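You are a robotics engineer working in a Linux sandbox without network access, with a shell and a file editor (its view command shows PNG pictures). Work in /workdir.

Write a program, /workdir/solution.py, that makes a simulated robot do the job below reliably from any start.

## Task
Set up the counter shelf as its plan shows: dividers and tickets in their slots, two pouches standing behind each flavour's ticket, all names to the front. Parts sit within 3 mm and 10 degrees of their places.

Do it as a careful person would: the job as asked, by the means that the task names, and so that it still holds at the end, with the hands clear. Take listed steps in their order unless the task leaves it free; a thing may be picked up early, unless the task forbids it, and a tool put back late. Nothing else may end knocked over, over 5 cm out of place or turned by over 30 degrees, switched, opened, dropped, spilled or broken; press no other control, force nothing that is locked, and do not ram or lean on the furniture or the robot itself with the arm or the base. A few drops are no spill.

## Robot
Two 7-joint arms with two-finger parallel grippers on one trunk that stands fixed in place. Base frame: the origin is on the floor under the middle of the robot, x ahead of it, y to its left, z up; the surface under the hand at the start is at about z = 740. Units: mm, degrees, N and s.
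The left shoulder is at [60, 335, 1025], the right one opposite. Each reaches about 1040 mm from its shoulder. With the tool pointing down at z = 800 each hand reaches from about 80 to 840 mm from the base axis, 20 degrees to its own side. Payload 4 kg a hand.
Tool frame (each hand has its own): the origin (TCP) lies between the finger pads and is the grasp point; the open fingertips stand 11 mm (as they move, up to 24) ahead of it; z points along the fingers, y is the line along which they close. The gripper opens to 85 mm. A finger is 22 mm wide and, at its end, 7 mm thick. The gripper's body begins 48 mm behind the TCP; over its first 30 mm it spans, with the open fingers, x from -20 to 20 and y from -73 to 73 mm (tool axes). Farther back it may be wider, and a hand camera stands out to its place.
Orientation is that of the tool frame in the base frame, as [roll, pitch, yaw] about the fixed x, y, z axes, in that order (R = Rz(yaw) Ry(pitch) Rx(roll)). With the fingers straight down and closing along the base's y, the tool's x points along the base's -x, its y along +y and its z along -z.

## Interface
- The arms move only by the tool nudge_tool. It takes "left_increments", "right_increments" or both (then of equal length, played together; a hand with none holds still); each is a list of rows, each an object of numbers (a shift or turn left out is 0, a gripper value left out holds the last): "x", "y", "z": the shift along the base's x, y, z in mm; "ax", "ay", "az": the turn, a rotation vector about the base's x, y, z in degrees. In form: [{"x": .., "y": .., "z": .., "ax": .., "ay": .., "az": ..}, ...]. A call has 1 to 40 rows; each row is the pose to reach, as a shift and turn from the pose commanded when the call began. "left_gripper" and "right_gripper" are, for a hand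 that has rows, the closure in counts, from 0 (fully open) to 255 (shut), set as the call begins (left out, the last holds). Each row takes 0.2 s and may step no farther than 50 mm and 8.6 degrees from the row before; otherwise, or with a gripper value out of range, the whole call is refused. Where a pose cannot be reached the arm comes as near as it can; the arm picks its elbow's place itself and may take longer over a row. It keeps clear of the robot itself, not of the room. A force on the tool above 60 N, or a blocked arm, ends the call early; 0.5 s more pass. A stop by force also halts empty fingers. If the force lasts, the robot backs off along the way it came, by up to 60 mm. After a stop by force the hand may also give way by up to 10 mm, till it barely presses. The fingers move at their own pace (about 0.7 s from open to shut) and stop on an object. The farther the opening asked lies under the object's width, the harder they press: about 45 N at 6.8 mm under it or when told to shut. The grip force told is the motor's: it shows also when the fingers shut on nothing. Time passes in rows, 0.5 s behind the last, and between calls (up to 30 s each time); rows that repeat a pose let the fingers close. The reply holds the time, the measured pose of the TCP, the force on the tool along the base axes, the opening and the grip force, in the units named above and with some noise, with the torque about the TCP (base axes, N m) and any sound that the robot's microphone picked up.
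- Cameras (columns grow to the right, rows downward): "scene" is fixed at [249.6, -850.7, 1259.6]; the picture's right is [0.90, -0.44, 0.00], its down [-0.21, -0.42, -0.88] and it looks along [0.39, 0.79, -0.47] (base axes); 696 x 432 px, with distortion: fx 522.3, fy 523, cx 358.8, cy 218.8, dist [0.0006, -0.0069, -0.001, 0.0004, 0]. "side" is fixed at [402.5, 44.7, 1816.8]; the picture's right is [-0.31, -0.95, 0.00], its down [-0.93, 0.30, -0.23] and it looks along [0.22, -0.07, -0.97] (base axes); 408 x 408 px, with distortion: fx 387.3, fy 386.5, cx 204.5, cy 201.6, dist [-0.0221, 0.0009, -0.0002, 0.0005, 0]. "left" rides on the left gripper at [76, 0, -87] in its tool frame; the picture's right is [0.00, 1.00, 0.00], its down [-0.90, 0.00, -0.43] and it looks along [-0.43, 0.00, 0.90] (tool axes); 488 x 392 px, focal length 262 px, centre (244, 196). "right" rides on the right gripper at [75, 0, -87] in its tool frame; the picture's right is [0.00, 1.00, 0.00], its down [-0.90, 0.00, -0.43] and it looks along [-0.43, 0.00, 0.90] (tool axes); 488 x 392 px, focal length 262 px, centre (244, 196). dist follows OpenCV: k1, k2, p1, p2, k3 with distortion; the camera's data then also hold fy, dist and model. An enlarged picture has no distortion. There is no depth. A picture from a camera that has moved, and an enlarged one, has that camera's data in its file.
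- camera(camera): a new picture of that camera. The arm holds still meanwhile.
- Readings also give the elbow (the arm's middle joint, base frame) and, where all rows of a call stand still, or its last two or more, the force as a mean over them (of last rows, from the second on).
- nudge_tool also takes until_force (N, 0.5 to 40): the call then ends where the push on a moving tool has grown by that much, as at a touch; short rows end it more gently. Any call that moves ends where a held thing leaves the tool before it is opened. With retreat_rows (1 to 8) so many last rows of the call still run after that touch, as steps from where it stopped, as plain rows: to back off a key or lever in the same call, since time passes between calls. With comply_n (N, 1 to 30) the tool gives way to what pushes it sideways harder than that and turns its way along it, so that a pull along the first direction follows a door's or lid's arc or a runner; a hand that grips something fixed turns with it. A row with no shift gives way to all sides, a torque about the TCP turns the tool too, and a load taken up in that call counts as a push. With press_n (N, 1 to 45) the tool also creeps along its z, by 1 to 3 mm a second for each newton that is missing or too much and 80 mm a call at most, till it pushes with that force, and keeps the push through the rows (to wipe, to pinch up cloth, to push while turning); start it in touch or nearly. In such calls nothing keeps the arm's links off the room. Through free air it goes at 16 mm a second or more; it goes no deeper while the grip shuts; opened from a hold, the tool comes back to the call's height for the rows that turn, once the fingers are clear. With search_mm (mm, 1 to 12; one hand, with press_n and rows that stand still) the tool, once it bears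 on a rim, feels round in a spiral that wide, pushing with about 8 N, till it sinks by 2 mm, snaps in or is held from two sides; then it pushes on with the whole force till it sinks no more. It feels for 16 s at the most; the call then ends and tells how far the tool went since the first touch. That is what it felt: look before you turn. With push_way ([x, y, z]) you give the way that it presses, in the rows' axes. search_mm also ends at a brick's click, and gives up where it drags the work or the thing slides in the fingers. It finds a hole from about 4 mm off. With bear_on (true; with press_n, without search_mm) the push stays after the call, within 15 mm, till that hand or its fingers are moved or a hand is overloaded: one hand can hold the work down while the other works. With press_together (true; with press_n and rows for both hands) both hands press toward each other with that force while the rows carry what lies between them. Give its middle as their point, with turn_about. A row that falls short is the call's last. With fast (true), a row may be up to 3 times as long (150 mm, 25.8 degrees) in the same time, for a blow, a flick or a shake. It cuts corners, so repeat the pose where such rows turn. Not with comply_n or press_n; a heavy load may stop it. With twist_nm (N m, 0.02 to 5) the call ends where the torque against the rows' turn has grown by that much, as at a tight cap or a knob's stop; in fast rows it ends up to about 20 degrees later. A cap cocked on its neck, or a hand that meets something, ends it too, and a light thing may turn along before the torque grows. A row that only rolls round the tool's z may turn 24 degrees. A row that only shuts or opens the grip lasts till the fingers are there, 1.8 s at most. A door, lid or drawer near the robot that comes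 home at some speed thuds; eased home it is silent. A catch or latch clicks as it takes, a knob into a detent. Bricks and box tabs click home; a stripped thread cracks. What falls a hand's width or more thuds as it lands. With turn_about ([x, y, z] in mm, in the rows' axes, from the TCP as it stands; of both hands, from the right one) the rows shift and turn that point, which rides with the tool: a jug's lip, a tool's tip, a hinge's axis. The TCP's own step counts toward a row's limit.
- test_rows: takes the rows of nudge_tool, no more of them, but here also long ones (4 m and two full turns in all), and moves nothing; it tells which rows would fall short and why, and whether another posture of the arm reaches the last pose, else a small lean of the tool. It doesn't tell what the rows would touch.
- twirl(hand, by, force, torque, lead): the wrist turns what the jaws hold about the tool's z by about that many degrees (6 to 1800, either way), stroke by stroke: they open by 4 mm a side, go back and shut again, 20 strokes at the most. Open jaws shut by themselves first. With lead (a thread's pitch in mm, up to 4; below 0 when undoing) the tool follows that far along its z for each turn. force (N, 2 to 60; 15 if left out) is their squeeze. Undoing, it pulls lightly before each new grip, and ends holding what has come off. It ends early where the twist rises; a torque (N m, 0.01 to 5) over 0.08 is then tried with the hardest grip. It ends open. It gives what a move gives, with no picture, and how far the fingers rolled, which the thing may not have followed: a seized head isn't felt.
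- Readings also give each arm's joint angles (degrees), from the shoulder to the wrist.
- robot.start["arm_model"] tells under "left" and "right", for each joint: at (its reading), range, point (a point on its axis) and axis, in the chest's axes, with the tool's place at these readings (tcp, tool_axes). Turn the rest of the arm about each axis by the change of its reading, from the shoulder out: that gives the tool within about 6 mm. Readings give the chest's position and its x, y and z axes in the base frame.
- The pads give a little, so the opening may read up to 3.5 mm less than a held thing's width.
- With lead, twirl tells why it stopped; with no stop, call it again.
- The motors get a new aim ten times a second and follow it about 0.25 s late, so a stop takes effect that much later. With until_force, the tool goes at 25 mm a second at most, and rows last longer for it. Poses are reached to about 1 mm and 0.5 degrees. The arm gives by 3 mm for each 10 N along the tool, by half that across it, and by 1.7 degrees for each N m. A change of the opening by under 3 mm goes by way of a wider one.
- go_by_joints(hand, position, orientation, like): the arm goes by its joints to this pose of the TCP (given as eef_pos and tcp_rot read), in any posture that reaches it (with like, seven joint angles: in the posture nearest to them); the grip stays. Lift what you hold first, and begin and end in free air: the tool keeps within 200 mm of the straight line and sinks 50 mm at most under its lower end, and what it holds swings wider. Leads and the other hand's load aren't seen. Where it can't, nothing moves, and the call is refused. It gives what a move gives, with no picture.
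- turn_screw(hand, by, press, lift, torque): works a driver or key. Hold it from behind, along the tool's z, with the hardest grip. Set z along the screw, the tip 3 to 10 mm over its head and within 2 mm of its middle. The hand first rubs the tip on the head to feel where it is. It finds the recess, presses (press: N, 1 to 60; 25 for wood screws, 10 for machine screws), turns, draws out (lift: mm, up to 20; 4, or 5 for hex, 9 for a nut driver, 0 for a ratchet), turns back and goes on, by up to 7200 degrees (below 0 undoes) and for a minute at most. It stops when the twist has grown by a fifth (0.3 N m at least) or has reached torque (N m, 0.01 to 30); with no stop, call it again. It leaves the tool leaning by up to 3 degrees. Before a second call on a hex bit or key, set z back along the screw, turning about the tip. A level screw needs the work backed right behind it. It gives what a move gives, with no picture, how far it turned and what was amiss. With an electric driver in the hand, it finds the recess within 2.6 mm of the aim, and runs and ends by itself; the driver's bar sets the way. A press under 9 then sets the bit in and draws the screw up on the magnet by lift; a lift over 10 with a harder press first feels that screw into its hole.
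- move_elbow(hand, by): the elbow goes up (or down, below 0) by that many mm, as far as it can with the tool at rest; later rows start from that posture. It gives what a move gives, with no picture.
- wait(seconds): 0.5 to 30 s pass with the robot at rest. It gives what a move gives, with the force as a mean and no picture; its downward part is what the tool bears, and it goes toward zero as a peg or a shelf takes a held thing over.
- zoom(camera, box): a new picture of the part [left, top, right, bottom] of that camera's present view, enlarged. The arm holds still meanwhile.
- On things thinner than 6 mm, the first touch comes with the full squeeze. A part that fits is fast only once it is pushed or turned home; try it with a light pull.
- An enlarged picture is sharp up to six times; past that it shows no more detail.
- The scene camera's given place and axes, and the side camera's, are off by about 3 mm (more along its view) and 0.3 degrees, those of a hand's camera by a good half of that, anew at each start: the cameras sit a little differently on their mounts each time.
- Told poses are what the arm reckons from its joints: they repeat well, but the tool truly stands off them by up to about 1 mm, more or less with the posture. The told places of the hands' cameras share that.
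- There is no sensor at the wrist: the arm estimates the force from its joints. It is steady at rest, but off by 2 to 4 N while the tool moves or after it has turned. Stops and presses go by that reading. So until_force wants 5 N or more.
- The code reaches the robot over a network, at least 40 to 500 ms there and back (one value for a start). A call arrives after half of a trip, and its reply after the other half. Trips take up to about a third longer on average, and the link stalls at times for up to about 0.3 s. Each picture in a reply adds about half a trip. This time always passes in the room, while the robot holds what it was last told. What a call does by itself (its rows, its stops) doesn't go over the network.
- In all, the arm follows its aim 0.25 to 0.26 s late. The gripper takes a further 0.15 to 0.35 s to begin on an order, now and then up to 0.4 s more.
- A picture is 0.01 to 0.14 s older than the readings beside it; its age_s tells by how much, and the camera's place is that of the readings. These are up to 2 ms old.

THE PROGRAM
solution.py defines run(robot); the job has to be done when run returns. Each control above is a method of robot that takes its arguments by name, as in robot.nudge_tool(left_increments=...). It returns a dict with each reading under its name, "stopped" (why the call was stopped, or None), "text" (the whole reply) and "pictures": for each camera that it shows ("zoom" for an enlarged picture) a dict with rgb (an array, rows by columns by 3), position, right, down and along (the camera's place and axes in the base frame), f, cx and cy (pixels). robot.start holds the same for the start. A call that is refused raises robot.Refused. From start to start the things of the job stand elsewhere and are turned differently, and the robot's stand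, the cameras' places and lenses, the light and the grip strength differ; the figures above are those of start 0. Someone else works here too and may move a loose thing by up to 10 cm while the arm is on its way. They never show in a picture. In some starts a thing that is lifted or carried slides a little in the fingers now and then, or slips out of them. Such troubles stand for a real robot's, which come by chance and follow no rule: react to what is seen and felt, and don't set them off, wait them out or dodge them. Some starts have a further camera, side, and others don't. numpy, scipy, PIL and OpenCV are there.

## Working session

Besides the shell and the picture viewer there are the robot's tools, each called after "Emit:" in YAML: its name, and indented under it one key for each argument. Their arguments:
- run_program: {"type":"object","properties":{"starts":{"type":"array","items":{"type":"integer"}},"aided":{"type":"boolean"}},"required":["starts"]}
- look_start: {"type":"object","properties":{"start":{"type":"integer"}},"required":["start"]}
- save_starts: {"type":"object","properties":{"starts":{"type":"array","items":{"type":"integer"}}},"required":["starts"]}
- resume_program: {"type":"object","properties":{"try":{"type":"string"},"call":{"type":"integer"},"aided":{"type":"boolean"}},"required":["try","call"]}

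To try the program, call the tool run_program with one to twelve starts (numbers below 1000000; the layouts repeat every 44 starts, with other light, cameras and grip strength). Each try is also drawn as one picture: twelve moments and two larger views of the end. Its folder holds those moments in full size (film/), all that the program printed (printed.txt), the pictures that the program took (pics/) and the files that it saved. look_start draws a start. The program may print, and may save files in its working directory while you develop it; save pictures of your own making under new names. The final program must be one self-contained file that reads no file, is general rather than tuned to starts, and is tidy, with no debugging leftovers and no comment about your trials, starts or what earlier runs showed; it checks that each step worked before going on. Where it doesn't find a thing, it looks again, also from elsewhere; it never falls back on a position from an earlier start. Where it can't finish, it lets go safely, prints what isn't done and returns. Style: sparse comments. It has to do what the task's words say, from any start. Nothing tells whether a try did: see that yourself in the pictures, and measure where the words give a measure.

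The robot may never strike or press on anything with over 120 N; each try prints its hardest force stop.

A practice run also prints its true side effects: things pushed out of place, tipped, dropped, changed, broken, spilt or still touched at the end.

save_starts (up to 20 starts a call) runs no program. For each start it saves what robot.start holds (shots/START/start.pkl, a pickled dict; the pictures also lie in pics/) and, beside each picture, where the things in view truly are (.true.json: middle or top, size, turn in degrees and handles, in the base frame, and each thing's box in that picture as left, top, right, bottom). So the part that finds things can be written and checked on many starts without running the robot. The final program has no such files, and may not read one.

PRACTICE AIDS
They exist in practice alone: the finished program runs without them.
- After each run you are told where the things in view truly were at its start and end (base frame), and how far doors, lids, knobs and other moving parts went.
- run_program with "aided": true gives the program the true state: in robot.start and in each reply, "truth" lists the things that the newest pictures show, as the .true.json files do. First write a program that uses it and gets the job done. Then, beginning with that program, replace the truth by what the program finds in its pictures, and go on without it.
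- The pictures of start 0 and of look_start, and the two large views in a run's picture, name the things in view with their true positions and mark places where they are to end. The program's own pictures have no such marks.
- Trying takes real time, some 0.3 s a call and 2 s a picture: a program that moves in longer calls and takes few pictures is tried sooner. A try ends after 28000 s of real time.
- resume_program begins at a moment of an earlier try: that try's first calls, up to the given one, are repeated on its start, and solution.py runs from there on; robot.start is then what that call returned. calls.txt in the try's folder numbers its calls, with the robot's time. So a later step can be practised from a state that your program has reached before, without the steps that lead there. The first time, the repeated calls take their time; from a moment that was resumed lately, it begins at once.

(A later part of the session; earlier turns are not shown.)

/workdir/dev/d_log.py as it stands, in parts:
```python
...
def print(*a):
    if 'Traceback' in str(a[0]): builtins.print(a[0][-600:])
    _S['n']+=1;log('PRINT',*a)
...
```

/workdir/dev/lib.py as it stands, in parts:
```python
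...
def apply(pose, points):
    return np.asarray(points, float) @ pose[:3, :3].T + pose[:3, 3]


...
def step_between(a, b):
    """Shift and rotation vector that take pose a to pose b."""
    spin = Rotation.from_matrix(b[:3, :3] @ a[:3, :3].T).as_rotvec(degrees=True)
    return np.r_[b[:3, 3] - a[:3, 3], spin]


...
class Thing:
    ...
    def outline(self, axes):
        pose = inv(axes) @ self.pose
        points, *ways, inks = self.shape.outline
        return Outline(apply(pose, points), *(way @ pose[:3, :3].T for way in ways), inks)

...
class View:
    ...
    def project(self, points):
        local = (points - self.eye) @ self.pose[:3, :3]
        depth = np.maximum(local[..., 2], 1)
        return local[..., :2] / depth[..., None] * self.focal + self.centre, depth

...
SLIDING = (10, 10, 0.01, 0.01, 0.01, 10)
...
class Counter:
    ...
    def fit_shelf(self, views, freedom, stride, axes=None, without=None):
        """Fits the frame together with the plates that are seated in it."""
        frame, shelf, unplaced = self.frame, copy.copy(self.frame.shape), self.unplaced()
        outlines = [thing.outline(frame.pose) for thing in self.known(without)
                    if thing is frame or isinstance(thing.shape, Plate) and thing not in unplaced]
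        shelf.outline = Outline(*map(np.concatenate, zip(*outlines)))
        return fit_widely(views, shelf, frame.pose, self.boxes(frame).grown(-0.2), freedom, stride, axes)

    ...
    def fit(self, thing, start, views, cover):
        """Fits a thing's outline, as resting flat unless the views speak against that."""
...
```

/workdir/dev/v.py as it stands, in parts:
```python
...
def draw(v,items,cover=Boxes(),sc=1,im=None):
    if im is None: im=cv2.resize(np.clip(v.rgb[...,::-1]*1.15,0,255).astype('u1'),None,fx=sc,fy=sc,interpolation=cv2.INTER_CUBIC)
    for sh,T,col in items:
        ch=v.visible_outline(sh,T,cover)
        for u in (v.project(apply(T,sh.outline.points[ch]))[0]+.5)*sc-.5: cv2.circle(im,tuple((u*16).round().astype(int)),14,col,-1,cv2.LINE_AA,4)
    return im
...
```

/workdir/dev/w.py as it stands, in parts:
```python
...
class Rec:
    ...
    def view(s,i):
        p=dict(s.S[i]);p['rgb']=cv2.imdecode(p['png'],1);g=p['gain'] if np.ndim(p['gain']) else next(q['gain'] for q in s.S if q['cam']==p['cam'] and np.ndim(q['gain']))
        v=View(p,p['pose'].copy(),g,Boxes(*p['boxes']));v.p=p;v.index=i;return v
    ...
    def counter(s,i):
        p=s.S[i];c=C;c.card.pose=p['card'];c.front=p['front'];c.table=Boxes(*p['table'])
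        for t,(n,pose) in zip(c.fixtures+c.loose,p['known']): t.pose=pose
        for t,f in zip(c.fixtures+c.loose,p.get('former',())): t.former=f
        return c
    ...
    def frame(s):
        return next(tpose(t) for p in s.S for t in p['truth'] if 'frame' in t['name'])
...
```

```bash
cd /workdir/dev && cat p6_job.py
```

```text
# ---------------------------------------------------------------- planning

STAND_OFF = shift(z=-60)
Carry = namedtuple('Carry', 'cost thing arm grasp target')


def first(options):
    return next(filter(None, options), None)


def sweep(tool, grasp):
    """The room that the hand takes as it comes in, shuts and lifts."""
    shut, opened = hand_boxes(grasp.width, 5), hand_boxes(grasp.opening, 5)
    return (shut.at(tool) + shut.at(shift(z=40) @ tool) + opened.at(tool)
            + opened.at(tool @ shift(z=-30)) + opened.at(tool @ STAND_OFF))


def clearance(tool, grasp, obstacles):
    return sweep(tool, grasp).gap(obstacles, 15)


def crowding(tool, grasp, obstacles):
    gap = clearance(tool, grasp, obstacles)
    return 3 / (gap + 0.5) if gap > 0.2 else np.inf


def reach_cost(arm, tools):
    tools = np.array([tools, tools @ STAND_OFF, shift(z=60) @ tools])
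    points = np.array([tools, tools @ shift(z=-WRIST_TO_TCP)])[..., None, :2, 3]
    apart = norm(points - arm.other.joints()[:, :2], axis=-1).min((0, -1))
    return np.where(apart > 150, arm.strain(tools), np.inf).max(0)


class Planner:
    def __init__(self, rig, counter):
        self.rig, self.counter = rig, counter
        self.failures = []

    def costs(self, grasps, poses, obstacles):
        """The cost of holding a thing at each of some like poses (rows) by each arm and grasp."""
        tools = np.array(poses)[:, None] @ np.array([grasp.tool for grasp in grasps])
        costs = np.stack([reach_cost(arm, tools) for arm in self.rig.arms], 1)
        for k, grasp in enumerate(grasps):
            if np.isfinite(costs[..., k]).any():
                costs[..., k] += grasp.cost / 2 + crowding(tools[0, k], grasp, obstacles)
        for arm, tool in self.failures:
            unlike = (norm(tools[..., :3, 3] - tool[:3, 3], axis=-1) / 40
                      + norm(tools[..., :3, :3] - tool[:3, :3], axis=(-2, -1)) * 2)
            costs[:, self.rig.arms.index(arm)] += 2 * np.exp(-unlike ** 2)
        return costs.reshape(len(poses), -1)

    def rests(self, thing):
        """Groups of like poses to put a thing down in: on the free table, and in the rack's slots."""
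        counter, shape = self.counter, thing.shape
        boxes = sum((lost.shape.boxes.at(pose) for lost in counter.missing() for pose in lost.former),
                    counter.boxes(thing))
        room = Boxes.spanning((-60, 60, -60, 60, 0, 110))
        spots = [counter.front @ shift(x, y) for x in (-260, -170, -80, 80, 170, 260) for y in (118, 178)]
        spots = [spot for spot in spots if room.at(spot).gap(boxes) > 0]
        groups = [[shape.resting(spot @ turn('z', yaw) @ footing @ shift(*-shape.middle))
                   for spot in spots for yaw in range(0, 360, 20)] for footing in shape.footings]
        if counter.rack.pose is not None:
            slots = [counter.rack.pose @ slot for slot in shape.slots]
            slots = [slot for slot in slots if not counter.in_the_way(shape.boxes.at(slot).grown(4), thing)]
            groups += [[shape.resting(slot @ turn('z', yaw) @ edge @ shift(*-shape.middle), slot[2, 3])
                        for slot in slots for yaw in (0, 180)] for edge in Plate.ON_EDGE]
        return [group for group in groups if group]

    def carry(self, thing, goal):
        """The first carry on the easiest way to the goal, or to a rest if there is no goal."""
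        shape, obstacles = thing.shape, self.counter.obstacles(thing)
        holder = next((arm for arm in self.rig.arms if arm.load is thing), None)
        grasps = shape.grasps + ([holder.grasp] if holder else [])
        options = list(itertools.product(self.rig.arms, grasps))
        if holder:
            start = np.where([arm is holder and grasp is holder.grasp for arm, grasp in options], 0, np.inf)
        else:
            start = self.costs(grasps, [thing.pose], obstacles)[0]
        ends = [] if goal is None else [goal @ twin for twin in shape.twins]
        tables = [self.costs(grasps, [end], obstacles) for end in ends]
        targets, checked = list(ends), set()
        if not np.isfinite(start).any():
            return None
        if not ends or (start + np.vstack(tables)).min() > 5:
            for group in self.rests(thing):
                targets += group
                tables.append(self.costs(grasps, group, self.counter.table) + 1.5)
        costs = np.vstack(tables or [np.full(len(options), np.inf)])
        while chain := cheapest_chain(start, costs, len(ends) or len(targets)):
            total, holds = chain
            unchecked = {hold for hold in holds if hold[0] >= len(ends)} - checked
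            if not unchecked:
                row, column = holds[0]
                return Carry(total, thing, *options[column], targets[row])
            for row, column in unchecked:
                grasp = options[column][1]
                tool = targets[row] @ grasp.tool
                costs[row, column] += 3 * (crowding(tool, grasp, obstacles)
                                           - crowding(tool, grasp, self.counter.table))
            checked |= unchecked
        return None

    def blockers(self, thing):
        """The fewest neighbours that have to go before the thing can be grasped."""
        counter, grasps = self.counter, thing.shape.grasps
        fixed = sum((fixture.boxes() for fixture in counter.known() if fixture.shape.hollow), counter.table)
        costs = self.costs(grasps, [thing.pose], fixed + counter.card.boxes()).reshape(2, -1).min(0)
        return min((counter.in_the_way(sweep(thing.pose @ grasps[k].tool, grasps[k]).grown(0.3), thing)
                    for k in np.argsort(costs) if np.isfinite(costs[k])), key=len, default=[])

    def route(self, arm, target, by_joints):
        """The poses above the hand and above its target between which it passes clear of everything."""
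        body, obstacles = arm.body(), self.counter.obstacles(arm.load)

        def gap(poses):
            return min(body.at(pose).gap(obstacles, 40) for pose in poses)

        def can_rise(low, high):
            return gap(arm.glide([low, high], 20)) > min(gap([low]) - 1, 3)

        for height in (920, 950, 990, 1030) if by_joints else (0, 860, 900, 940, 980, 1030):
            up, over = arm.raised(arm.aim, height), arm.raised(target, height)
            if by_joints:
                clear = gap(arm.swing_path(up, over)) > 35
            else:
                clear = gap(arm.glide([up, up, over], 20, 5)) > 18
            if (clear and can_rise(arm.aim, up) and can_rise(target, over)
                    and (by_joints or arm.can_follow([up, over, target]))):
                return up, over
        return None


def cheapest_chain(start, costs, ends):
    """The cost and the holds (pose, option) of the best run of carries to one of the first rows."""
    to_go = [np.where(np.arange(len(costs)) < ends, 0, np.inf)]
    for _ in range(2):
        to_go.append(np.minimum(to_go[-1], (costs + (costs + to_go[-1][:, None]).min(0)).min(1)))
    total, holds, row = (start + costs + to_go[-1][:, None]).min(), [], None
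    if not np.isfinite(total):
        return None
    while row is None or row >= ends:
        totals = (start if row is None else costs[row]) + costs + to_go.pop()[:, None]
        onto, column = np.unravel_index(totals.argmin(), totals.shape)
        holds += [(onto, column)] + ([] if row is None else [(row, column)])
        row = onto
    return total, holds


# ---------------------------------------------------------------- the job

# Vantages: how far to the hand's own side, how far back and how high; of the table, then of the frame.
LOOKOUT, OVERHEAD = (400, 200, 450), (240, 420, 430)
ABOVE_FRAME, BEFORE_FRAME = (200, -60, 270), (220, -300, 300)
MOST_CARRIES = 80


class Job:
    def __init__(self, robot):
        self.rig = Rig(robot)
        self.arms = self.rig.arms
        self.counter = Counter()
        self.planner = Planner(self.rig, self.counter)
        self.carries = 0

    def travel(self, arm, target):
        """Takes the hand over the target; if it is empty, best by the joints, which keeps the elbow in."""
        arm.correct()
        for by_joints in (False, True) if arm.load else (True, False):
            route = self.planner.route(arm, target, by_joints)
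            if route and not by_joints:
                return arm.go(*route, mm=28)
            if route:
                if not near(arm.aim, route[0], 5, 1):
                    arm.follow(route[:1])
                if arm.swing(route[1]):
                    return None
        raise Setback(f'no way for the {arm.name} hand')

    def watch(self, arm, axes, vantage, x, y):
        """Takes an empty hand to a vantage, with its camera on a point."""
        across, deep, high = vantage
        pose = arm.camera.facing(*apply(axes, [(-across * arm.side, deep, high), (x, y, 20)]))
        if not near(arm.aim, pose, 15, 3):
            try:
                self.travel(arm, pose)
            except Setback:
                arm.follow([arm.raised(arm.aim, 1030)], mm=12, until_force=15)
                arm.swing(arm.raised(pose, 1030))
        if arm.opening < FULLY_OPEN:
            arm.set_opening(FULLY_OPEN)

    def park(self):
        for arm in self.arms:
            self.watch(arm, self.counter.front, LOOKOUT, 0, 380)

    def get_bearings(self):
        counter, views = self.counter, []
        for arm in self.arms:
            arm.camera.calibrate()
        for eye, ahead in (((400, 380, 1200), 620), ((450, 280, 1250), 750), ((420, 450, 1150), 550)):
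            for arm in self.arms:
                arm.swing(arm.camera.facing(np.multiply(eye, (1, arm.side, 1)), (ahead, 0, TABLE_Z)))
            views += [arm.camera.balanced_look() for arm in self.arms]
            if counter.find_table(views):
                counter.read_plan(views)
                counter.find([counter.frame], counter.evidences(views))
                if counter.frame.pose is not None:
                    return
        raise Setback("the table, the plan or the frame wasn't found")

    def frame_has_moved(self, views):
        counter, frame = self.counter, self.counter.frame
        pose = counter.sight(frame, views).pose
        moved = frame.shape.distance(pose, frame.pose) > 7
        if moved:
            counter.move_frame(pose)
        return moved

    def measure_frame(self):
        counter = self.counter
        for arm in self.arms:
            self.watch(arm, counter.frame.pose, ABOVE_FRAME, -120 * arm.side, 0)
        fit = counter.fit_shelf([arm.camera.look() for arm in self.arms], SLIDING, 6)
        if fit.support > 0.4:
            counter.move_frame(fit.pose)

    def tile(self, axes, x, y, half_x=170, half_y=140):
        region = apply(axes, CUBE * (half_x, half_y, 45) + (x, y, 45))
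        return [self.counter.anchor(arm, arm.camera.look(region)) for arm in self.arms]

    def shelf_tiles(self):
        frame = self.counter.frame.pose
        return (self.tile(frame, -90, 0, 110, 80) + self.tile(frame, 90, 0, 110, 80)
                + self.tile(frame, 0, -140, 160, 70))

    def survey(self):
        """Looks closely at the shelf, then over the whole table for as long as something is missing."""
        counter = self.counter
        self.measure_frame()
        views = self.shelf_tiles()
        for arm in self.arms:
            self.watch(arm, counter.frame.pose, BEFORE_FRAME, 0, -90)
        views += self.shelf_tiles()
        counter.take_stock(views, 4)
        for vantage in (LOOKOUT, OVERHEAD):
            if counter.missing():
                for x in (-325, 325, 0):
                    for arm in self.arms:
                        self.watch(arm, counter.front, vantage, x, 380)
                    views += self.tile(counter.front, x, 400) + self.tile(counter.front, x, 130)
                counter.take_stock(views, 4, searching=True)
        self.park()

    def glance(self):
        """Tells whether the frame and the things yet to be placed are still where they were."""
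        counter = self.counter
        views, missing = [arm.camera.look() for arm in self.arms], counter.missing()
        if self.frame_has_moved(views):
            return False
        watched = counter.fixtures[1:] + counter.unplaced()
        evidences = counter.evidences(list(map(counter.anchor, self.arms, views)),
                                      [thing for thing in counter.known() if thing not in watched])
        counter.confirm(watched, evidences, 10)
        return counter.missing() == missing

    def due(self, patient=True):
        """The empty places whose turn it is; without patience, also those of later steps."""
        empty = self.counter.empty_places()
        return [place for place in empty if type(place.shape) is type(empty[0].shape) or not patient]

    def carry_away(self, thing):
        """A carry that takes a thing to its place if that is due, or else to a rest."""
        goals = [place.pose for place in self.due()
                 if place.shape is thing.shape and not self.counter.in_the_way(place.boxes(), thing)]
        goals.sort(key=lambda goal: thing.shape.distance(goal, thing.pose) > 20)
        return first(self.planner.carry(thing, goal) for goal in goals + [None])

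    def make_room(self, thing):
        thing.hemmed_in = True
        return first(self.planner.carry(blocker, None) for blocker in self.planner.blockers(thing))

    def fill(self, place):
        carries = (self.planner.carry(thing, place.pose)
                   for thing in self.counter.unplaced() if thing.shape is place.shape)
        return min(filter(None, carries), key=lambda carry: carry.cost, default=None)

    def next_carry(self, patient):
        counter = self.counter
        unplaced = counter.unplaced()
        urgent = ([thing for thing in counter.in_frame() if thing in unplaced]
                  + [thing for thing in unplaced if thing.hemmed_in])
        places = [place for place in self.due(patient) if not counter.in_the_way(place.boxes())]
        wanted = [thing for thing in unplaced if any(thing.shape is place.shape for place in places)]
        return (first(map(self.carry_away, urgent)) or first(map(self.make_room, urgent))
                or first(map(self.fill, places)) or first(map(self.make_room, wanted)))

    def set_down(self, arm):
        thing = arm.load
        spots = sum(self.planner.rests(thing)[:1], [])
        spot = min(spots, key=lambda spot: norm(spot[:3, 3] - arm.pose[:3, 3]))
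        target = thing.shape.resting(shift(*apply(spot, thing.shape.middle) - thing.middle()) @ thing.pose)
        return Carry(0, thing, arm, arm.grasp, target)

    def approach(self, arm, thing, grasp):
        planned, stand_off = thing.pose, thing.pose @ grasp.tool @ STAND_OFF
        arm.set_opening(grasp.opening)
        self.travel(arm, stand_off)
        arm.go(stand_off, mm=25)
        self.counter.look_at(thing, arm)
        thing.pose = min((thing.pose @ twin for twin in thing.shape.twins), key=lambda pose: norm(pose - planned))
        if (not near(planned, thing.pose, 12, 15)
                or clearance(thing.pose @ grasp.tool, grasp, self.counter.obstacles(thing)) < -1):
            raise Setback(f'the {thing.name} needs another grasp')

    def pick(self, arm, thing, grasp):
        tool, arm.grasp = thing.pose @ grasp.tool, grasp
        arm.go(tool @ shift(z=-35), mm=15)
        if grasp.shallow:
            arm.go(tool @ shift(z=-5), mm=6, until_force=12)
            if arm.follow([shift(z=-3) @ tool], mm=1, until_force=6):
                arm.go(shift(z=1) @ arm.aim)
        else:
            arm.go(tool, mm=6, until_force=12)
        arm.set_opening(grasp.width - 7)
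        if not arm.holding or arm.width > grasp.width + 6:
            raise Setback(f'no hold on the {thing.name}')
        x, _, z = apply(inv(tool), arm.pose[:3, 3])
        arm.load, arm.grasp = thing, grasp._replace(tool=grasp.tool @ shift(x, 0, z))
        arm.go(shift(z=25) @ tool, mm=6, until_force=15)

    def check_load(self, arm, target):
        if not arm.holding:
            raise Setback(f'the {arm.load.name} has slipped out')
        self.counter.look_at_load(arm)
        if clearance(shift(z=3) @ target @ arm.grasp.tool, arm.grasp, self.counter.obstacles(arm.load)) < -2:
            raise Setback(f'the {arm.load.name} sits wrongly in the fingers')

    def put(self, arm, target):
        thing, shape = arm.load, arm.load.shape

        def above(height, aside=(0, 0)):
            return shift(*aside, height) @ target @ arm.grasp.tool

        self.travel(arm, above(65))
        self.check_load(arm, target)
        body, obstacles = arm.body(), self.counter.obstacles(thing)
        berth = max(((0, 0), (-3, 0)), key=lambda aside: body.at(above(25, aside)).gap(obstacles, 3))
        arm.go(arm.raised(above(65, berth), arm.aim[2, 3]), above(65, berth), mm=15)
        for aside in ((0, 0), (0, 0), (-1.5, 1), (1.5, -1), (-1.5, -1), (1.5, 1)):
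            arm.go(above(20, berth), mm=6, until_force=10)
            self.check_load(arm, target)
            arm.go(above(19, aside), mm=3)
            arm.follow([above(-shape.seating_depth, aside)], mm=3, until_force=shape.seating_force)
            self.check_load(arm, target)
            if shape.lowest(thing.pose) < shape.lowest(target) + 4.5:
                break
        else:
            raise Setback(f"the {thing.name} doesn't go in")
        self.let_go(arm)
        thing.pose = self.counter.settled(shape, thing.pose)
        self.counter.look_at(thing, arm)

    def let_go(self, arm):
        arm.set_opening(max(arm.grasp.opening, arm.width + 4 * arm.holding))
        arm.load = arm.grasp = None
        arm.follow([arm.aim @ STAND_OFF], mm=12)

    def attempt(self, carry):
        """Makes a carry and tells whether it worked; if not, the hand draws back with what it still holds."""
        _, thing, arm, grasp, target = carry
        tool = thing.pose @ grasp.tool
        try:
            if not arm.load:
                self.approach(arm, thing, grasp)
                if thing.fills(Thing('goal', thing.shape, target)):
                    return True
                thing.touch_ups += near(thing.pose, target, 10, 20)
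                self.pick(arm, thing, grasp)
            thing.hemmed_in, thing.searches, thing.refuted = False, 0, []
            tool = target @ arm.grasp.tool
            self.put(arm, target)
            return True
        except Setback as setback:
            print(setback)
        if arm.load:
            arm.follow([arm.raised(arm.aim, 900)], mm=12)
            thing.pose = arm.pose @ inv(arm.grasp.tool)
            if not arm.holding:
                arm.load = arm.grasp = None
                thing.forget()
                return False
        elif arm.grasp:
            self.let_go(arm)
            thing.forget(refuted=True)
        self.planner.failures.append((arm, tool))
        return False

    def unload(self, arm):
        """Puts down what a hand still holds after a setback, if need be right where it is."""
        for _ in range(3):
            if arm.load and (carry := self.planner.carry(arm.load, None) or self.set_down(arm)):
                self.attempt(carry)
        if arm.load:
            arm.load.forget()
            arm.follow([placed(arm.aim, (*arm.aim[:2, 3], TABLE_Z))], mm=5, until_force=7)
            self.let_go(arm)

    def carry_on(self, patient):
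        """Makes carries for as long as all goes as planned."""
        while self.carries < MOST_CARRIES and (carry := self.next_carry(patient)):
            self.carries += 1
            worked = self.attempt(carry)
            self.unload(carry.arm)
            self.park()
            if not (self.glance() and worked):
                return

    def work(self):
        idle = 0
        self.survey()
        while self.counter.empty_places() and idle < 3:
            carries = self.carries
            self.carry_on(patient=idle < 2)
            idle = 0 if self.carries > carries else idle + 1
            for thing in self.counter.unplaced() if idle else ():
                thing.forget()
            self.survey()

    def run(self):
        try:
            self.get_bearings()
            self.work()
        except Setback as setback:
            print(f'stopped: {setback}')
        if self.counter.frame.pose is None:
            print('not done: the whole shelf')
        else:
            for place in self.counter.empty_places():
                print(f'not done: {place.name}')


def run(robot):
    Job(robot).run()
```

```bash
cd /workdir/dev && cat w.py d_log.py mk.sh mkdrop.py t55.py; ls /workdir /workdir/runs 2>/dev/null | head -80
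```

```text
"""replay helpers for runs recorded with the full job"""
from v import *
import lib
class Rec:
    def __init__(s,name): s.name=name;s.start,s.S=load(name)
    def view(s,i):
        p=dict(s.S[i]);p['rgb']=cv2.imdecode(p['png'],1);g=p['gain'] if np.ndim(p['gain']) else next(q['gain'] for q in s.S if q['cam']==p['cam'] and np.ndim(q['gain']))
        v=View(p,p['pose'].copy(),g,Boxes(*p['boxes']));v.p=p;v.index=i;return v
    def aview(s,i):
        v=s.view(i);v.pose=s.S[i].get('anchored',v.pose);return v
    def counter(s,i):
        p=s.S[i];c=C;c.card.pose=p['card'];c.front=p['front'];c.table=Boxes(*p['table'])
        for t,(n,pose) in zip(c.fixtures+c.loose,p['known']): t.pose=pose
        for t,f in zip(c.fixtures+c.loose,p.get('former',())): t.former=f
        return c
    def arms(s,i):
        a,b=FArm(s,i),FArm(s,i+1);a.other,b.other=b,a;return a
    def true(s,i,name,n=2):
        return [t for p in s.S[i:i+n] for t in p['truth'] or () if tname(t)==name]
    def frame(s):
        return next(tpose(t) for p in s.S for t in p['truth'] if 'frame' in t['name'])
    def err(s,i,thing,pose=None,n=2):
        pose=thing.pose if pose is None else pose
        m=apply(inv(C.frame.pose)@pose,thing.shape.middle);F=s.frame()
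        T=s.true(i,thing.name,n)
        if not T: return np.full(3,np.nan),None
        t=min(T,key=lambda t:norm(apply(inv(F),t['centre'])-m));return m-apply(inv(F),t['centre']),t
    def tagged(s,kind):
        L=[i for i,p in enumerate(s.S) if p['tag'] and p['tag'][0]==kind and p['cam']==p['tag'][2]]
        return L
class FArm:
    def __init__(s,R,i):
        p=R.S[i];s.R,s.i,s.name=R,i,p['cam'];s.pose=p['T'][s.name];s.width=p['w'][s.name];s.camera=s;s.load=None;s.error=np.eye(4)
        if s.name in p['hold']: k,g=p['hold'][s.name];s.load=C.loose[k];s.grasp=Grasp(*g)
        r=p['reading'];s.error=s.pose@inv(shift(*r[s.name+'_eef_pos'])@turn('xyz',r[s.name+'_tcp_rot']))
    def look(s,pts=None): s.v=s.R.view(s.i);return s.v
    def correct(s,e): s.pose=e@inv(s.error)@s.pose;s.error=e
PAL=(np.array([[np.exp(l+(2*r+y)/3),np.exp(l+(y-r)/3),np.exp(l-(r+2*y)/3)] for l,r,y,*_ in COLOURS.values()])-12)
def label(im,s): cv2.putText(im,s,(4,16),0,.5,(0,255,255),1,cv2.LINE_AA);return im
class FRobot:
    Refused=KeyError
    def __init__(s,start): s.start=start
def job(R,i):
    J=Job(FRobot(R.start));J.rig.reading={**R.start,**R.S[i]['reading']};J.counter=J.planner.counter=R.counter(i)
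    for a in J.arms: a.aim=a.pose
    return J
def show(c,k): return k and '%s %s w%d %s to %s up %s $%.1f'%(k.thing.name,k.arm.name,k.grasp.width,k.grasp.tool[:3,2],apply(inv(c.frame.pose)@k.target,k.thing.shape.middle).round(),k.target[2,:3],k.cost)


# ---- development only
import pickle, time, traceback, builtins, re
_log=open('log.txt','w'); _shots=[]; _S={'truth':{}, 'tag':'', 'job':None,'frame':None,'t0':time.time(),'n':0,'limit':4200,'most':14,'surveys':0}
np.set_printoptions(precision=1,suppress=True,linewidth=200)
def log(*a):
    s=' '.join(map(str,a));lead=len(s)-len(s.lstrip())
    if 'Traceback' not in s:
        for x,y in ((r'\[ +','['),(r' +',' '),(r'\.([ \]])',r'\1'),(r' \]',']'),(r'-0([ \]])',r'0\1'),(' sev| mix|\'',''),('; the commanded.*',''),('the force on the tool changed by as much as was asked','FORCE'),(r'stopped in (row \d+) \(\w+ hand\)',r'\1')): s=re.sub(x,y,s)
    builtins.print(' '*lead+s.strip(),file=_log,flush=True)
def print(*a):
    if 'Traceback' in str(a[0]): builtins.print(a[0][-600:])
    _S['n']+=1;log('PRINT',*a)
def _call(self,control,_o=Rig.call,**kw):
    try: _o(self,control,**kw)
    except Setback as e: log('REFUSED',control,e); raise
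    r=self.reading; h=kw.get('hand') or ('left' if 'left_increments' in kw else 'right')
    extra=[l for l in r['text'].split('\n') if not l.startswith(('left_','right_','chest','clock'))and 'joints allow' not in l]
    log('   ',r['clock'],h[0],control[0],{k:v for k,v in kw.items() if k in('until_force','press_n',h+'_gripper')} or '',np.array(r[h+'_eef_pos']),'q',np.round(r[h+'_joint angles']).astype(int),'E',round(r[h+'_elbow'][0]),round(r[h+'_elbow'][1]),'F',np.round(r[h+'_force']),'w',r[h+'_gripper_width'],r[h+'_gripper_force'],*extra)
Rig.call=_call
class _Robot:
    def __init__(s,r): s.r=r
    def __getattr__(s,n):
        f=getattr(s.r,n)
        if n=='test_rows':
            def g(**k):
                r=f(**k)
                if 'every row is in reach' not in r['text']: log('    TEST',r['text'][:300].replace('\n',' | '))
                return r
            return g
        if n not in('camera','zoom'): return f
        def g(**k):
            r=f(**k); _S['last']=r; return r
        return g
def _look(self,points=None,_o=Camera.look):
    v=_o(self,points); r=_S['last']; p=dict(list(r['pictures'].values())[0]); arms=self.arm.rig.arms
    p['png']=cv2.imencode('.jpg',p.pop('rgb'),[cv2.IMWRITE_JPEG_QUALITY,97,cv2.IMWRITE_JPEG_SAMPLING_FACTOR,cv2.IMWRITE_JPEG_SAMPLING_FACTOR_444])[1]
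    c=_S['job'].counter
    p.update(cam=self.arm.name,tag=_S['tag'],truth=r.get('truth'),pose=v.pose.copy(),gain=self.gain,boxes=(v.robot.poses,v.robot.halves),
        T={a.name:a.pose for a in arms},w={a.name:a.width for a in arms},hold={a.name:(c.loose.index(a.load),tuple(a.grasp)) for a in arms if a.load},
        known=[(t.name,t.pose) for t in c.fixtures+c.loose],former=[t.former for t in c.fixtures+c.loose],clock=self.arm.rig.reading['clock'],card=c.card.pose,front=c.front,table=c.table and (c.table.poses,c.table.halves),
        reading={k:x for k,x in self.arm.rig.reading.items() if k.startswith(('left_','right_'))})
    for t in p['truth'] or ():
        if 'frame' in t['name']: _S['frame']=tpose(t)
    v.truth=p['truth']; v.index=len(_shots); _shots.append(p); return v
Camera.look=_look
def _anchor(self,arm,v,*a,_o=Counter.anchor):
    _o(self,arm,v,*a);_shots[v.index]['anchored']=v.pose.copy();return v
Counter.anchor=_anchor
def tname(t): return t['name'].replace('small ','').replace('row ','').replace('counter shelf ','')
def tpose(t):
    c=shift(*t['centre'])@turn('z',t['yaw']);c[2,3]=740
    return c
def _up(pose): return '' if pose[2,2]>.9999 else 'up %s'%(pose[2,:3]*100).round()
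def _err(c,thing,pose,n=2):
    T={tuple(t['centre']):t for p in _shots[-n:] for t in p['truth'] or () if tname(t)==thing.name}.values()
    if pose is None: return 'LOST '+' '.join('%s y%d t%d'%(apply(inv(_S['frame']),t['centre']).round(),t['yaw'],t['tilt']) for t in T)
    m=apply(inv(c.frame.pose)@pose,thing.shape.middle);s='%s %s'%(m,_up(pose))
    if not T or _S['frame'] is None: return s
    t=min(T,key=lambda t:norm(apply(inv(_S['frame']),t['centre'])-m))
    return s+' ERR %s y%d t%d/%.0f'%(m-apply(inv(_S['frame']),t['centre']),t['yaw'],t['tilt'],angle(pose[:3,2],UP))
_J={}
def _judge(self,*a,_o=Counter.judge):
    s=_o(self,*a);_J[id(s.pose)]=_J[a[0]]=s;return s
Counter.judge=_judge
def _sight(self,thing,views,_o=Counter.sight):
    s=_o(self,thing,views);_J[thing]=s;return s
Counter.sight=_sight
def _merit(t):
    s=_J.get(id(t.pose)) or _J.get(t)
    return 'e%.2f c%.2f a%.2f o%.1f'%s[1:] if s else ''
def _look_at(self,thing,arm,_o=Counter.look_at):
    _S['tag']=('at',self.loose.index(thing),arm.name);_J.clear();i=len(_shots)
    try: return _o(self,thing,arm)
    finally: _S['tag']='';log(' AT',i,_err(self,thing,thing.pose),_merit(thing))
Counter.look_at=_look_at
def _look_load(self,arm,_o=Counter.look_at_load):
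    _S['tag']=('load',self.loose.index(arm.load),arm.name);g=arm.grasp.tool;i=len(_shots);r=_o(self,arm);_S['tag']=''
    log('  LOAD',i,_err(self,arm.load,arm.load.pose),'change',step_between(np.eye(4),inv(arm.grasp.tool)@g),'anchor',step_between(inv(arm.error)@arm.pose,arm.pose)[:3]);return r
Counter.look_at_load=_look_load
def _changes(name):
    o=getattr(Counter,name)
    def f(self,things,ev,*a,**k):
        before=[t.pose for t in things];t0=time.process_time();_J.clear();r=o(self,things,ev,*a,**k)
        for b,t in zip(before,things):
            if b is not t.pose and self.frame.pose is not None: log(' '*(1+(_S['surveys']<2 and name=='find'))+name.upper(),'%d+%d'%(ev[0].view.index,len(ev)),t.name,_err(self,t,t.pose,len(ev)),_merit(t))
        return r
    setattr(Counter,name,f)
_changes('find');_changes('confirm')
def _survey(self,*a,_o=Job.survey):
    _S['surveys']+=1;i=len(_shots);t0=time.process_time();f=self.counter.frame;b=f.pose;_o(self,*a)
    log('SURVEY %d-%d'%(i,len(_shots)),'t%.0f cpu %.0f'%(self.rig.reading['clock'],time.process_time()-t0),'frame moved %.1f'%f.shape.distance(b,f.pose),'missing',[t.name for t in self.counter.missing()])
Job.survey=_survey
def _moved(self,v,_o=Job.frame_has_moved):
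    f=self.counter.frame;b=f.pose;r=_o(self,v);log('FRAME' if r else '  FRAME','%.1f'%f.shape.distance(b,_J[f].pose));return r
Job.frame_has_moved=_moved
def _attempt(self,c,_o=Job.attempt):
    if time.time()-_S['t0']>_S['limit'] or _S['n']>_S['most']: raise KeyboardInterrupt
    log('CARRY',c.thing.name,c.arm.name[0],'w%.0f'%c.grasp.width,(c.grasp.tool[:3,2]*100).round(),'to',apply(inv(self.counter.frame.pose)@c.target,c.thing.shape.middle).round(),_up(c.target),'$%.1f'%c.cost); return _o(self,c)
Job.attempt=_attempt
def _carry(self,thing,goal,*a,_o=Planner.carry):
    t=time.process_time(); c=_o(self,thing,goal,*a)
    log('  PLAN' if c else ' NOPLAN',thing.name,goal is not None,c and ('%.1f'%c.cost,c.arm.name),'%.1fs'%(time.process_time()-t)); return c
Planner.carry=_carry
def _verdict(robot):
    T={}
    for cam in ('left','right','scene'):
        for t in robot.camera(camera=cam).get('truth') or (): T[t['name'],tuple(np.round(np.array(t['centre'])))]=t
    if not T: return
    F=[tpose(t) for t in T.values() if 'frame' in t['name']][0];c=Counter();out=[];worst=0
    for name,pose in c.layout():
        m=apply(pose,c.shapes[name].middle);L=[t for t in T.values() if tname(t)==name]
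        if not L: out.append(name+' unseen');continue
        t=min(L,key=lambda t:norm(apply(inv(F),t['centre'])-m));e=apply(inv(F),t['centre'])-m
        y=(t['yaw']-np.degrees(np.arctan2(F[1,0],F[0,0]))+90)%(180 if name=='divider' else 360)-90
        log('  FINAL',name,e,round(y),t['tilt']);worst=max(worst,norm(e))
        if norm(e)>2.8 or abs(y)>7 or min(t['tilt'],180-t['tilt'] if name=='divider' else 999)>7: out.append(name)
    s='VERDICT worst %.1f %s'%(worst,'%d bad: %s'%(len(out),out[0]) if out else 'OK');builtins.print(s);log(s)
def run(robot):
    try:
        _S['job']=job=Job(_Robot(robot)); job.run()
    except KeyboardInterrupt: log('ABORT')
    except Exception: print(traceback.format_exc())
    pickle.dump((robot.start,_shots),open('shots.pkl','wb')); _verdict(robot)
    log('real',round(time.time()-_S['t0']),'cpu',round(time.process_time()),'robot',round(job.rig.reading['clock']),'pics',len(_shots),'carries',job.carries,'prints',_S['n'],'surveys',_S['surveys'])
#!/bin/sh
cd /workdir/dev && python3 build.py ../solution.py p1_geom.py p2_shapes.py p3_vision.py p4_arm.py p5_counter.py p6_job.py "$@" && wc -l ../solution.py
# mkdrop.py limit plates:0,1 pouches:2,3  -> d_drop.py
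import sys,pickle
modes={}
for a in sys.argv[2:]:
    k,L=a.split(':')
    for n in L.split(','): modes[tuple(round(float(x)) for x in pickle.load(open(f'/workdir/shots/{n}/start.pkl','rb'))['left_eef_pos'])]=k
open('/workdir/dev/d_drop.py','w').write('''
_S['limit']=%s;_S['most']=30;_S['drops']=0
_MODES=%r
_rng=np.random.default_rng(int(time.time()*1000)%%100000)
def _go(self,*poses,_o=Arm.go,**k):
    mode=next((m for p,m in _MODES.items() if norm(np.subtract(p,self.rig.robot.start['left_eef_pos']))<2),None)
    if k.get('mm')==28 and self.load and mode==('pouches' if 'pouch' in self.load.name else 'plates') and _S['drops']<6 and not getattr(self.load,'dropped',0) and _rng.random()<.75:
        path=self.glide([self.aim,*poses,poses[-1]],28);i=int(_rng.integers(max(1,len(path)-1)));_S['drops']+=1;self.load.dropped=1
        if i: _o(self,*path[:i],mm=40)
        w=self.opening;self.rig.call('nudge_tool',**self.rows((path+path[-1:]*3)[i:i+4]),**{self.name+'_gripper':int(max(0,(FULLY_OPEN-self.width-8)/.336))})
        self.aim=self.pose;self.set_opening(w);raise Setback('TESTDROP from %%s'%%apply(inv(_S['job'].counter.frame.pose),self.pose[:3,3]).round())
    return _o(self,*poses,**k)
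Arm.go=_go
'''%(sys.argv[1],modes))
from w import *
import pickle
out={}
for n in sys.argv[2:]:
    R=Rec(n);F=R.frame();c=R.counter(29);f0=c.frame.pose
    I=[2,3,4,5,6,7,8,9,12,13,14,15,26,27];E=[]
    for i in I:
        fit=c.fit_shelf([R.view(i)],SLIDING,4);E.append((*step_between(F,fit.pose)[[0,1,5]],fit.support,fit.count))
    out[n]=np.array(E)
pickle.dump(out,open('/workdir/tmp/pv%s.pkl'%sys.argv[1],'wb'))
/workdir:
dev
dev_old1
dev_old2
dev_old3
dev_old4
dev_old5
pics
runs
shots
solution.py
start0
tmp

/workdir/runs:
003_start0
004_start4
005_start4
006_start4
007_start2
008_start1
008_start3
008_start7
009_start11
009_start12
009_start17
009_start22
009_start25
009_start26
009_start29
009_start3
009_start30
009_start6
009_start7
009_start8
010_start3
011_start0
011_start1
011_start2
011_start3
011_start4
011_start5
011_start6
011_start7
011_start8
011_start9
012_start0
012_start1
012_start2
012_start3
012_start4
012_start5
012_start6
012_start8
013_start1
013_start6
014_start10
014_start11
014_start6
015_start10
015_start11
015_start12
015_start13
015_start14
015_start15
015_start16
015_start17
015_start18
015_start19
015_start20
015_start21
```

```bash
cd /workdir && cp -r dev dev_old6 && cd dev && cat t56.py t41.py t42.py t43.py t54.py v.py | cut -c1-260; ls -la /workdir/tmp/pv*.pkl; du -sh /workdir/runs; df -h /workdir | tail -1
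```

```text
from w import *
ims=[]
for a in sys.argv[1:]:
    n,*I=a.split(':');R=Rec(n);F=R.frame();c=R.counter(29)
    for i in map(int,I):
        v=R.view(i);fit=c.fit_shelf([v],SLIDING,4);f2=fit_outline([v],c.frame.shape,F,Boxes(),SLIDING,None,(2,1.5,1.5))
        print(i,v.eye.round(),step_between(F,fit.pose)[[0,1,5]],fit.support,step_between(F,f2.pose)[[0,1,5]],f2.support)
        ims.append(label(draw(v,[(c.frame.shape,F,(0,255,0))],sc=2),a+' %d'%i))
mont('/workdir/tmp/a.png',ims,2)
# in-frame look_at / look_at_load replay with fresh anchors
from w import *
import pickle
rows=[]
lib.DOUBT=eval(sys.argv[2])
for n in sys.argv[3:]:
    R=Rec(n)
    for kind in ('at','load'):
      for i in R.tagged(kind):
        c=R.counter(i);t=c.loose[R.S[i]['tag'][1]];arm=R.arms(i)
        if kind=='load': t.pose=arm.pose@inv(arm.grasp.tool)
        m=apply(inv(c.frame.pose),t.pose[:3,3])
        if abs(m[0])>170 or not -62<m[1]<60 or m[2]>45: continue
        try: c.look_at(t,arm) if kind=='at' else c.look_at_load(arm)
        except Setback: print('lost',n,i);continue
        rows.append((n[-1],i,kind,t.name,R.err(i,t)[0],m))
pickle.dump(rows,open('/workdir/tmp/fr%s.pkl'%sys.argv[1],'wb'))
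import pickle,sys,numpy as np
np.set_printoptions(precision=2,suppress=True,linewidth=170)
for f in sys.argv[1:]:
  rows=pickle.load(open('/workdir/tmp/fr%s.pkl'%f,'rb'));print('==',f)
  for kind in ('load','at'):
    for k in ('divider','ticket','aloo sev pouch','ratlami sev pouch','gathiya pouch','pudina mix pouch'):
        L=[r for r in rows if r[2]==kind and k in r[3]];E=np.array([r[4] for r in L])
        print(kind,k[:7],len(L),E.mean(0),E.std(0),[(r[0],r[1]) for r in L if abs(r[4]).max()>2.8])
# replay + draw
from w import *
ims=[]
for a in sys.argv[1:]:
  n,*I=a.split(':');R=Rec(n)
  for i in map(int,I):
    c=R.counter(i);t=c.loose[R.S[i]['tag'][1]];arm=R.arms(i)
    try: c.look_at(t,arm) if R.S[i]['tag'][0]=='at' else c.look_at_load(arm)
    except Setback as e: print(e);continue
    e,T=R.err(i,t);print(n,i,e,T and (T['yaw'],T['tilt']),t.pose[2,:3])
    for v in (arm.v,arm.other.v): ims.append(label(draw(v,[(t.shape,t.pose,(0,255,0))],c.boxes(t),1,np.clip(255*(v.rgb[...,::-1]/200)**.75,0,255).astype('u1').copy()),'%s %d'%(n,v.index)))
mont('/workdir/tmp/a.png',ims,4)
from w import *
for n in sys.argv[1:]:
    R=Rec(n);F=R.frame();seen=[]
    for p in R.S:
        f=p['known'][0][1]
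        if f is not None and (not seen or abs(seen[-1]-f).max()>1e-6): seen.append(f)
    print(n,'frame est-true',*[step_between(F,f)[[0,1,5]] for f in seen[:4]])
    rows=[]
    for i in R.tagged('at'):
        if i+2>=len(R.S): continue
        k=R.S[i]['tag'][1];t=R.counter(i+2).loose[k]
        if t.pose is None or t.pose[2,2]<.999: continue
        e,tr=R.err(i,t)
        if tr and norm(e)<6: rows.append((*t.middle()[:2],*(t.middle()-tr['centre'])[:2],R.S[i]['cam']=='left'))
    r=np.array(rows)
    for s in (1,0):
        q=r[r[:,4]==s];A=np.c_[np.ones(len(q)),(q[:,:2]-F[:2,3])/100]
        print('   ','left ' if s else 'right',len(q),'ex',np.linalg.lstsq(A,q[:,2],rcond=None)[0],'ey',np.linalg.lstsq(A,q[:,3],rcond=None)[0])
import subprocess,sys,json,glob,time
subprocess.run([sys.executable,'/workdir/dev/build.py','lib.py','p1_geom.py','p2_shapes.py','p3_vision.py','p4_arm.py','p5_counter.py','p6_job.py'],check=True)
from u import *
from lib import *
np.set_printoptions(precision=2,suppress=True,linewidth=170)
def camT(p):
    T=shift(*p['position']);T[:3,:3]=Rotation.from_matrix(np.c_[p['right'],p['down'],p['along']]).as_matrix();return T
def tpose(t):
    c=shift(*t['centre'])@turn('z',t['yaw']+(90 if 'divider' in t['name'] else 0))
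    if t['tilt']>45: c=c@turn('x',t['tilt']*np.sign(t['yaw']))
    c=c@shift(z=-t['size'][2]/2)
    if 'frame' in t['name']: c[2,3]=740
    return c
def draw(v,items,cover=Boxes(),sc=1,im=None):
    if im is None: im=cv2.resize(np.clip(v.rgb[...,::-1]*1.15,0,255).astype('u1'),None,fx=sc,fy=sc,interpolation=cv2.INTER_CUBIC)
    for sh,T,col in items:
        ch=v.visible_outline(sh,T,cover)
        for u in (v.project(apply(T,sh.outline.points[ch]))[0]+.5)*sc-.5: cv2.circle(im,tuple((u*16).round().astype(int)),14,col,-1,cv2.LINE_AA,4)
    return im
def gain_of(p): return WOOD/np.median(p['rgb'][:90].reshape(-1,3),0).astype('f')
def tname(t): return t['name'].replace('small ','').replace('row ','').replace('counter shelf ','')
class Run:
    def __init__(s,name):
        s.name=name;s.start,s.S=load(name); s.gain={}
        for i,p in enumerate(s.S):
            if p['f']<263 and p['cam'] not in s.gain: s.gain[p['cam']]=balance(cv2.imdecode(p['png'],1).astype('f'))
        s.things=s.start.get('truth') or []
        s.frame=tpose(s.things[0]) if s.things else None
    def view(s,i):
        p=dict(s.S[i]);p['rgb']=cv2.imdecode(p['png'],1);v=View(p,p['pose'].copy(),s.gain[p['cam']],Boxes(*p['boxes']));v.p=p;v.index=i;return v
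    def truth(s,i): return [Thing(tname(t),C.shapes.get(tname(t),C.frame.shape),tpose(t)) for t in s.S[i]['truth']]
C=Counter()
def rect(v,T,ra,rb,s,gain=1.3,grid=10):
    """picture resampled on the x-z plane of T (z up)"""
    A,B=np.meshgrid(np.arange(ra[0],ra[1],1/s),np.arange(rb[1],rb[0],-1/s))
    im=np.clip(v.sample(v.project(apply(T,np.stack([A,0*A,B],-1)))[0])[...,::-1]*gain,0,255).astype('u1').copy()
    xs=range(-(-ra[0]//grid)*grid,ra[1],grid);zs=range(-(-rb[0]//grid)*grid,rb[1],grid)
    for x in xs:
        cv2.putText(im,str(x),(int((x-ra[0])*s)-8,12),0,.38,(0,255,255))
        for z in zs: cv2.drawMarker(im,(int((x-ra[0])*s),int((rb[1]-z)*s)),(0,0,255),0,5)
    for z in zs: cv2.putText(im,str(z),(0,int((rb[1]-z)*s)+4),0,.38,(0,255,255))
    return im
-rw-r--r-- 1 agent agent 2558 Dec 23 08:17 /workdir/tmp/pva.pkl
-rw-r--r-- 1 agent agent 2557 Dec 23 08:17 /workdir/tmp/pvb.pkl
6.9G	/workdir/runs
/dev/vda        252G  8.6G   73G  11% /
```

```bash
cd /workdir/dev && cat > t57.py <<'E'
from w import *
ims=[]
n,i=sys.argv[1],int(sys.argv[2]);R=Rec(n);F=R.frame();c=R.counter(29)
v=R.view(i);fit=c.fit_shelf([v],SLIDING,4)
px=v.project(apply(F,c.frame.shape.outline.points))[0];lo=np.maximum(px.min(0)-8,0).astype(int)*3;hi=np.minimum(px.max(0)+8,v.size).astype(int)*3
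for T in (None,F,fit.pose):
    im=cv2.resize(np.clip(255*(v.rgb[...,::-1]/170)**.8,0,255).astype('u1'),None,fx=3,fy=3,interpolation=cv2.INTER_CUBIC)
    if T is not None: draw(v,[(c.frame.shape,T,(0,255,0))],sc=3,im=im)
    ims.append(im[lo[1]:hi[1],lo[0]:hi[0]])
cv2.imwrite('/workdir/tmp/a.png',np.vstack(ims[:1]+ims[2:]));print(ims[0].shape,v.eye,step_between(F,fit.pose))
E
python3 t57.py 015_start17 12
```

```text
(1032, 1266, 3) [ 444.38  199.72 1040.17] [-7.9  -0.93 -0.   -0.    0.   -0.2 ]
```

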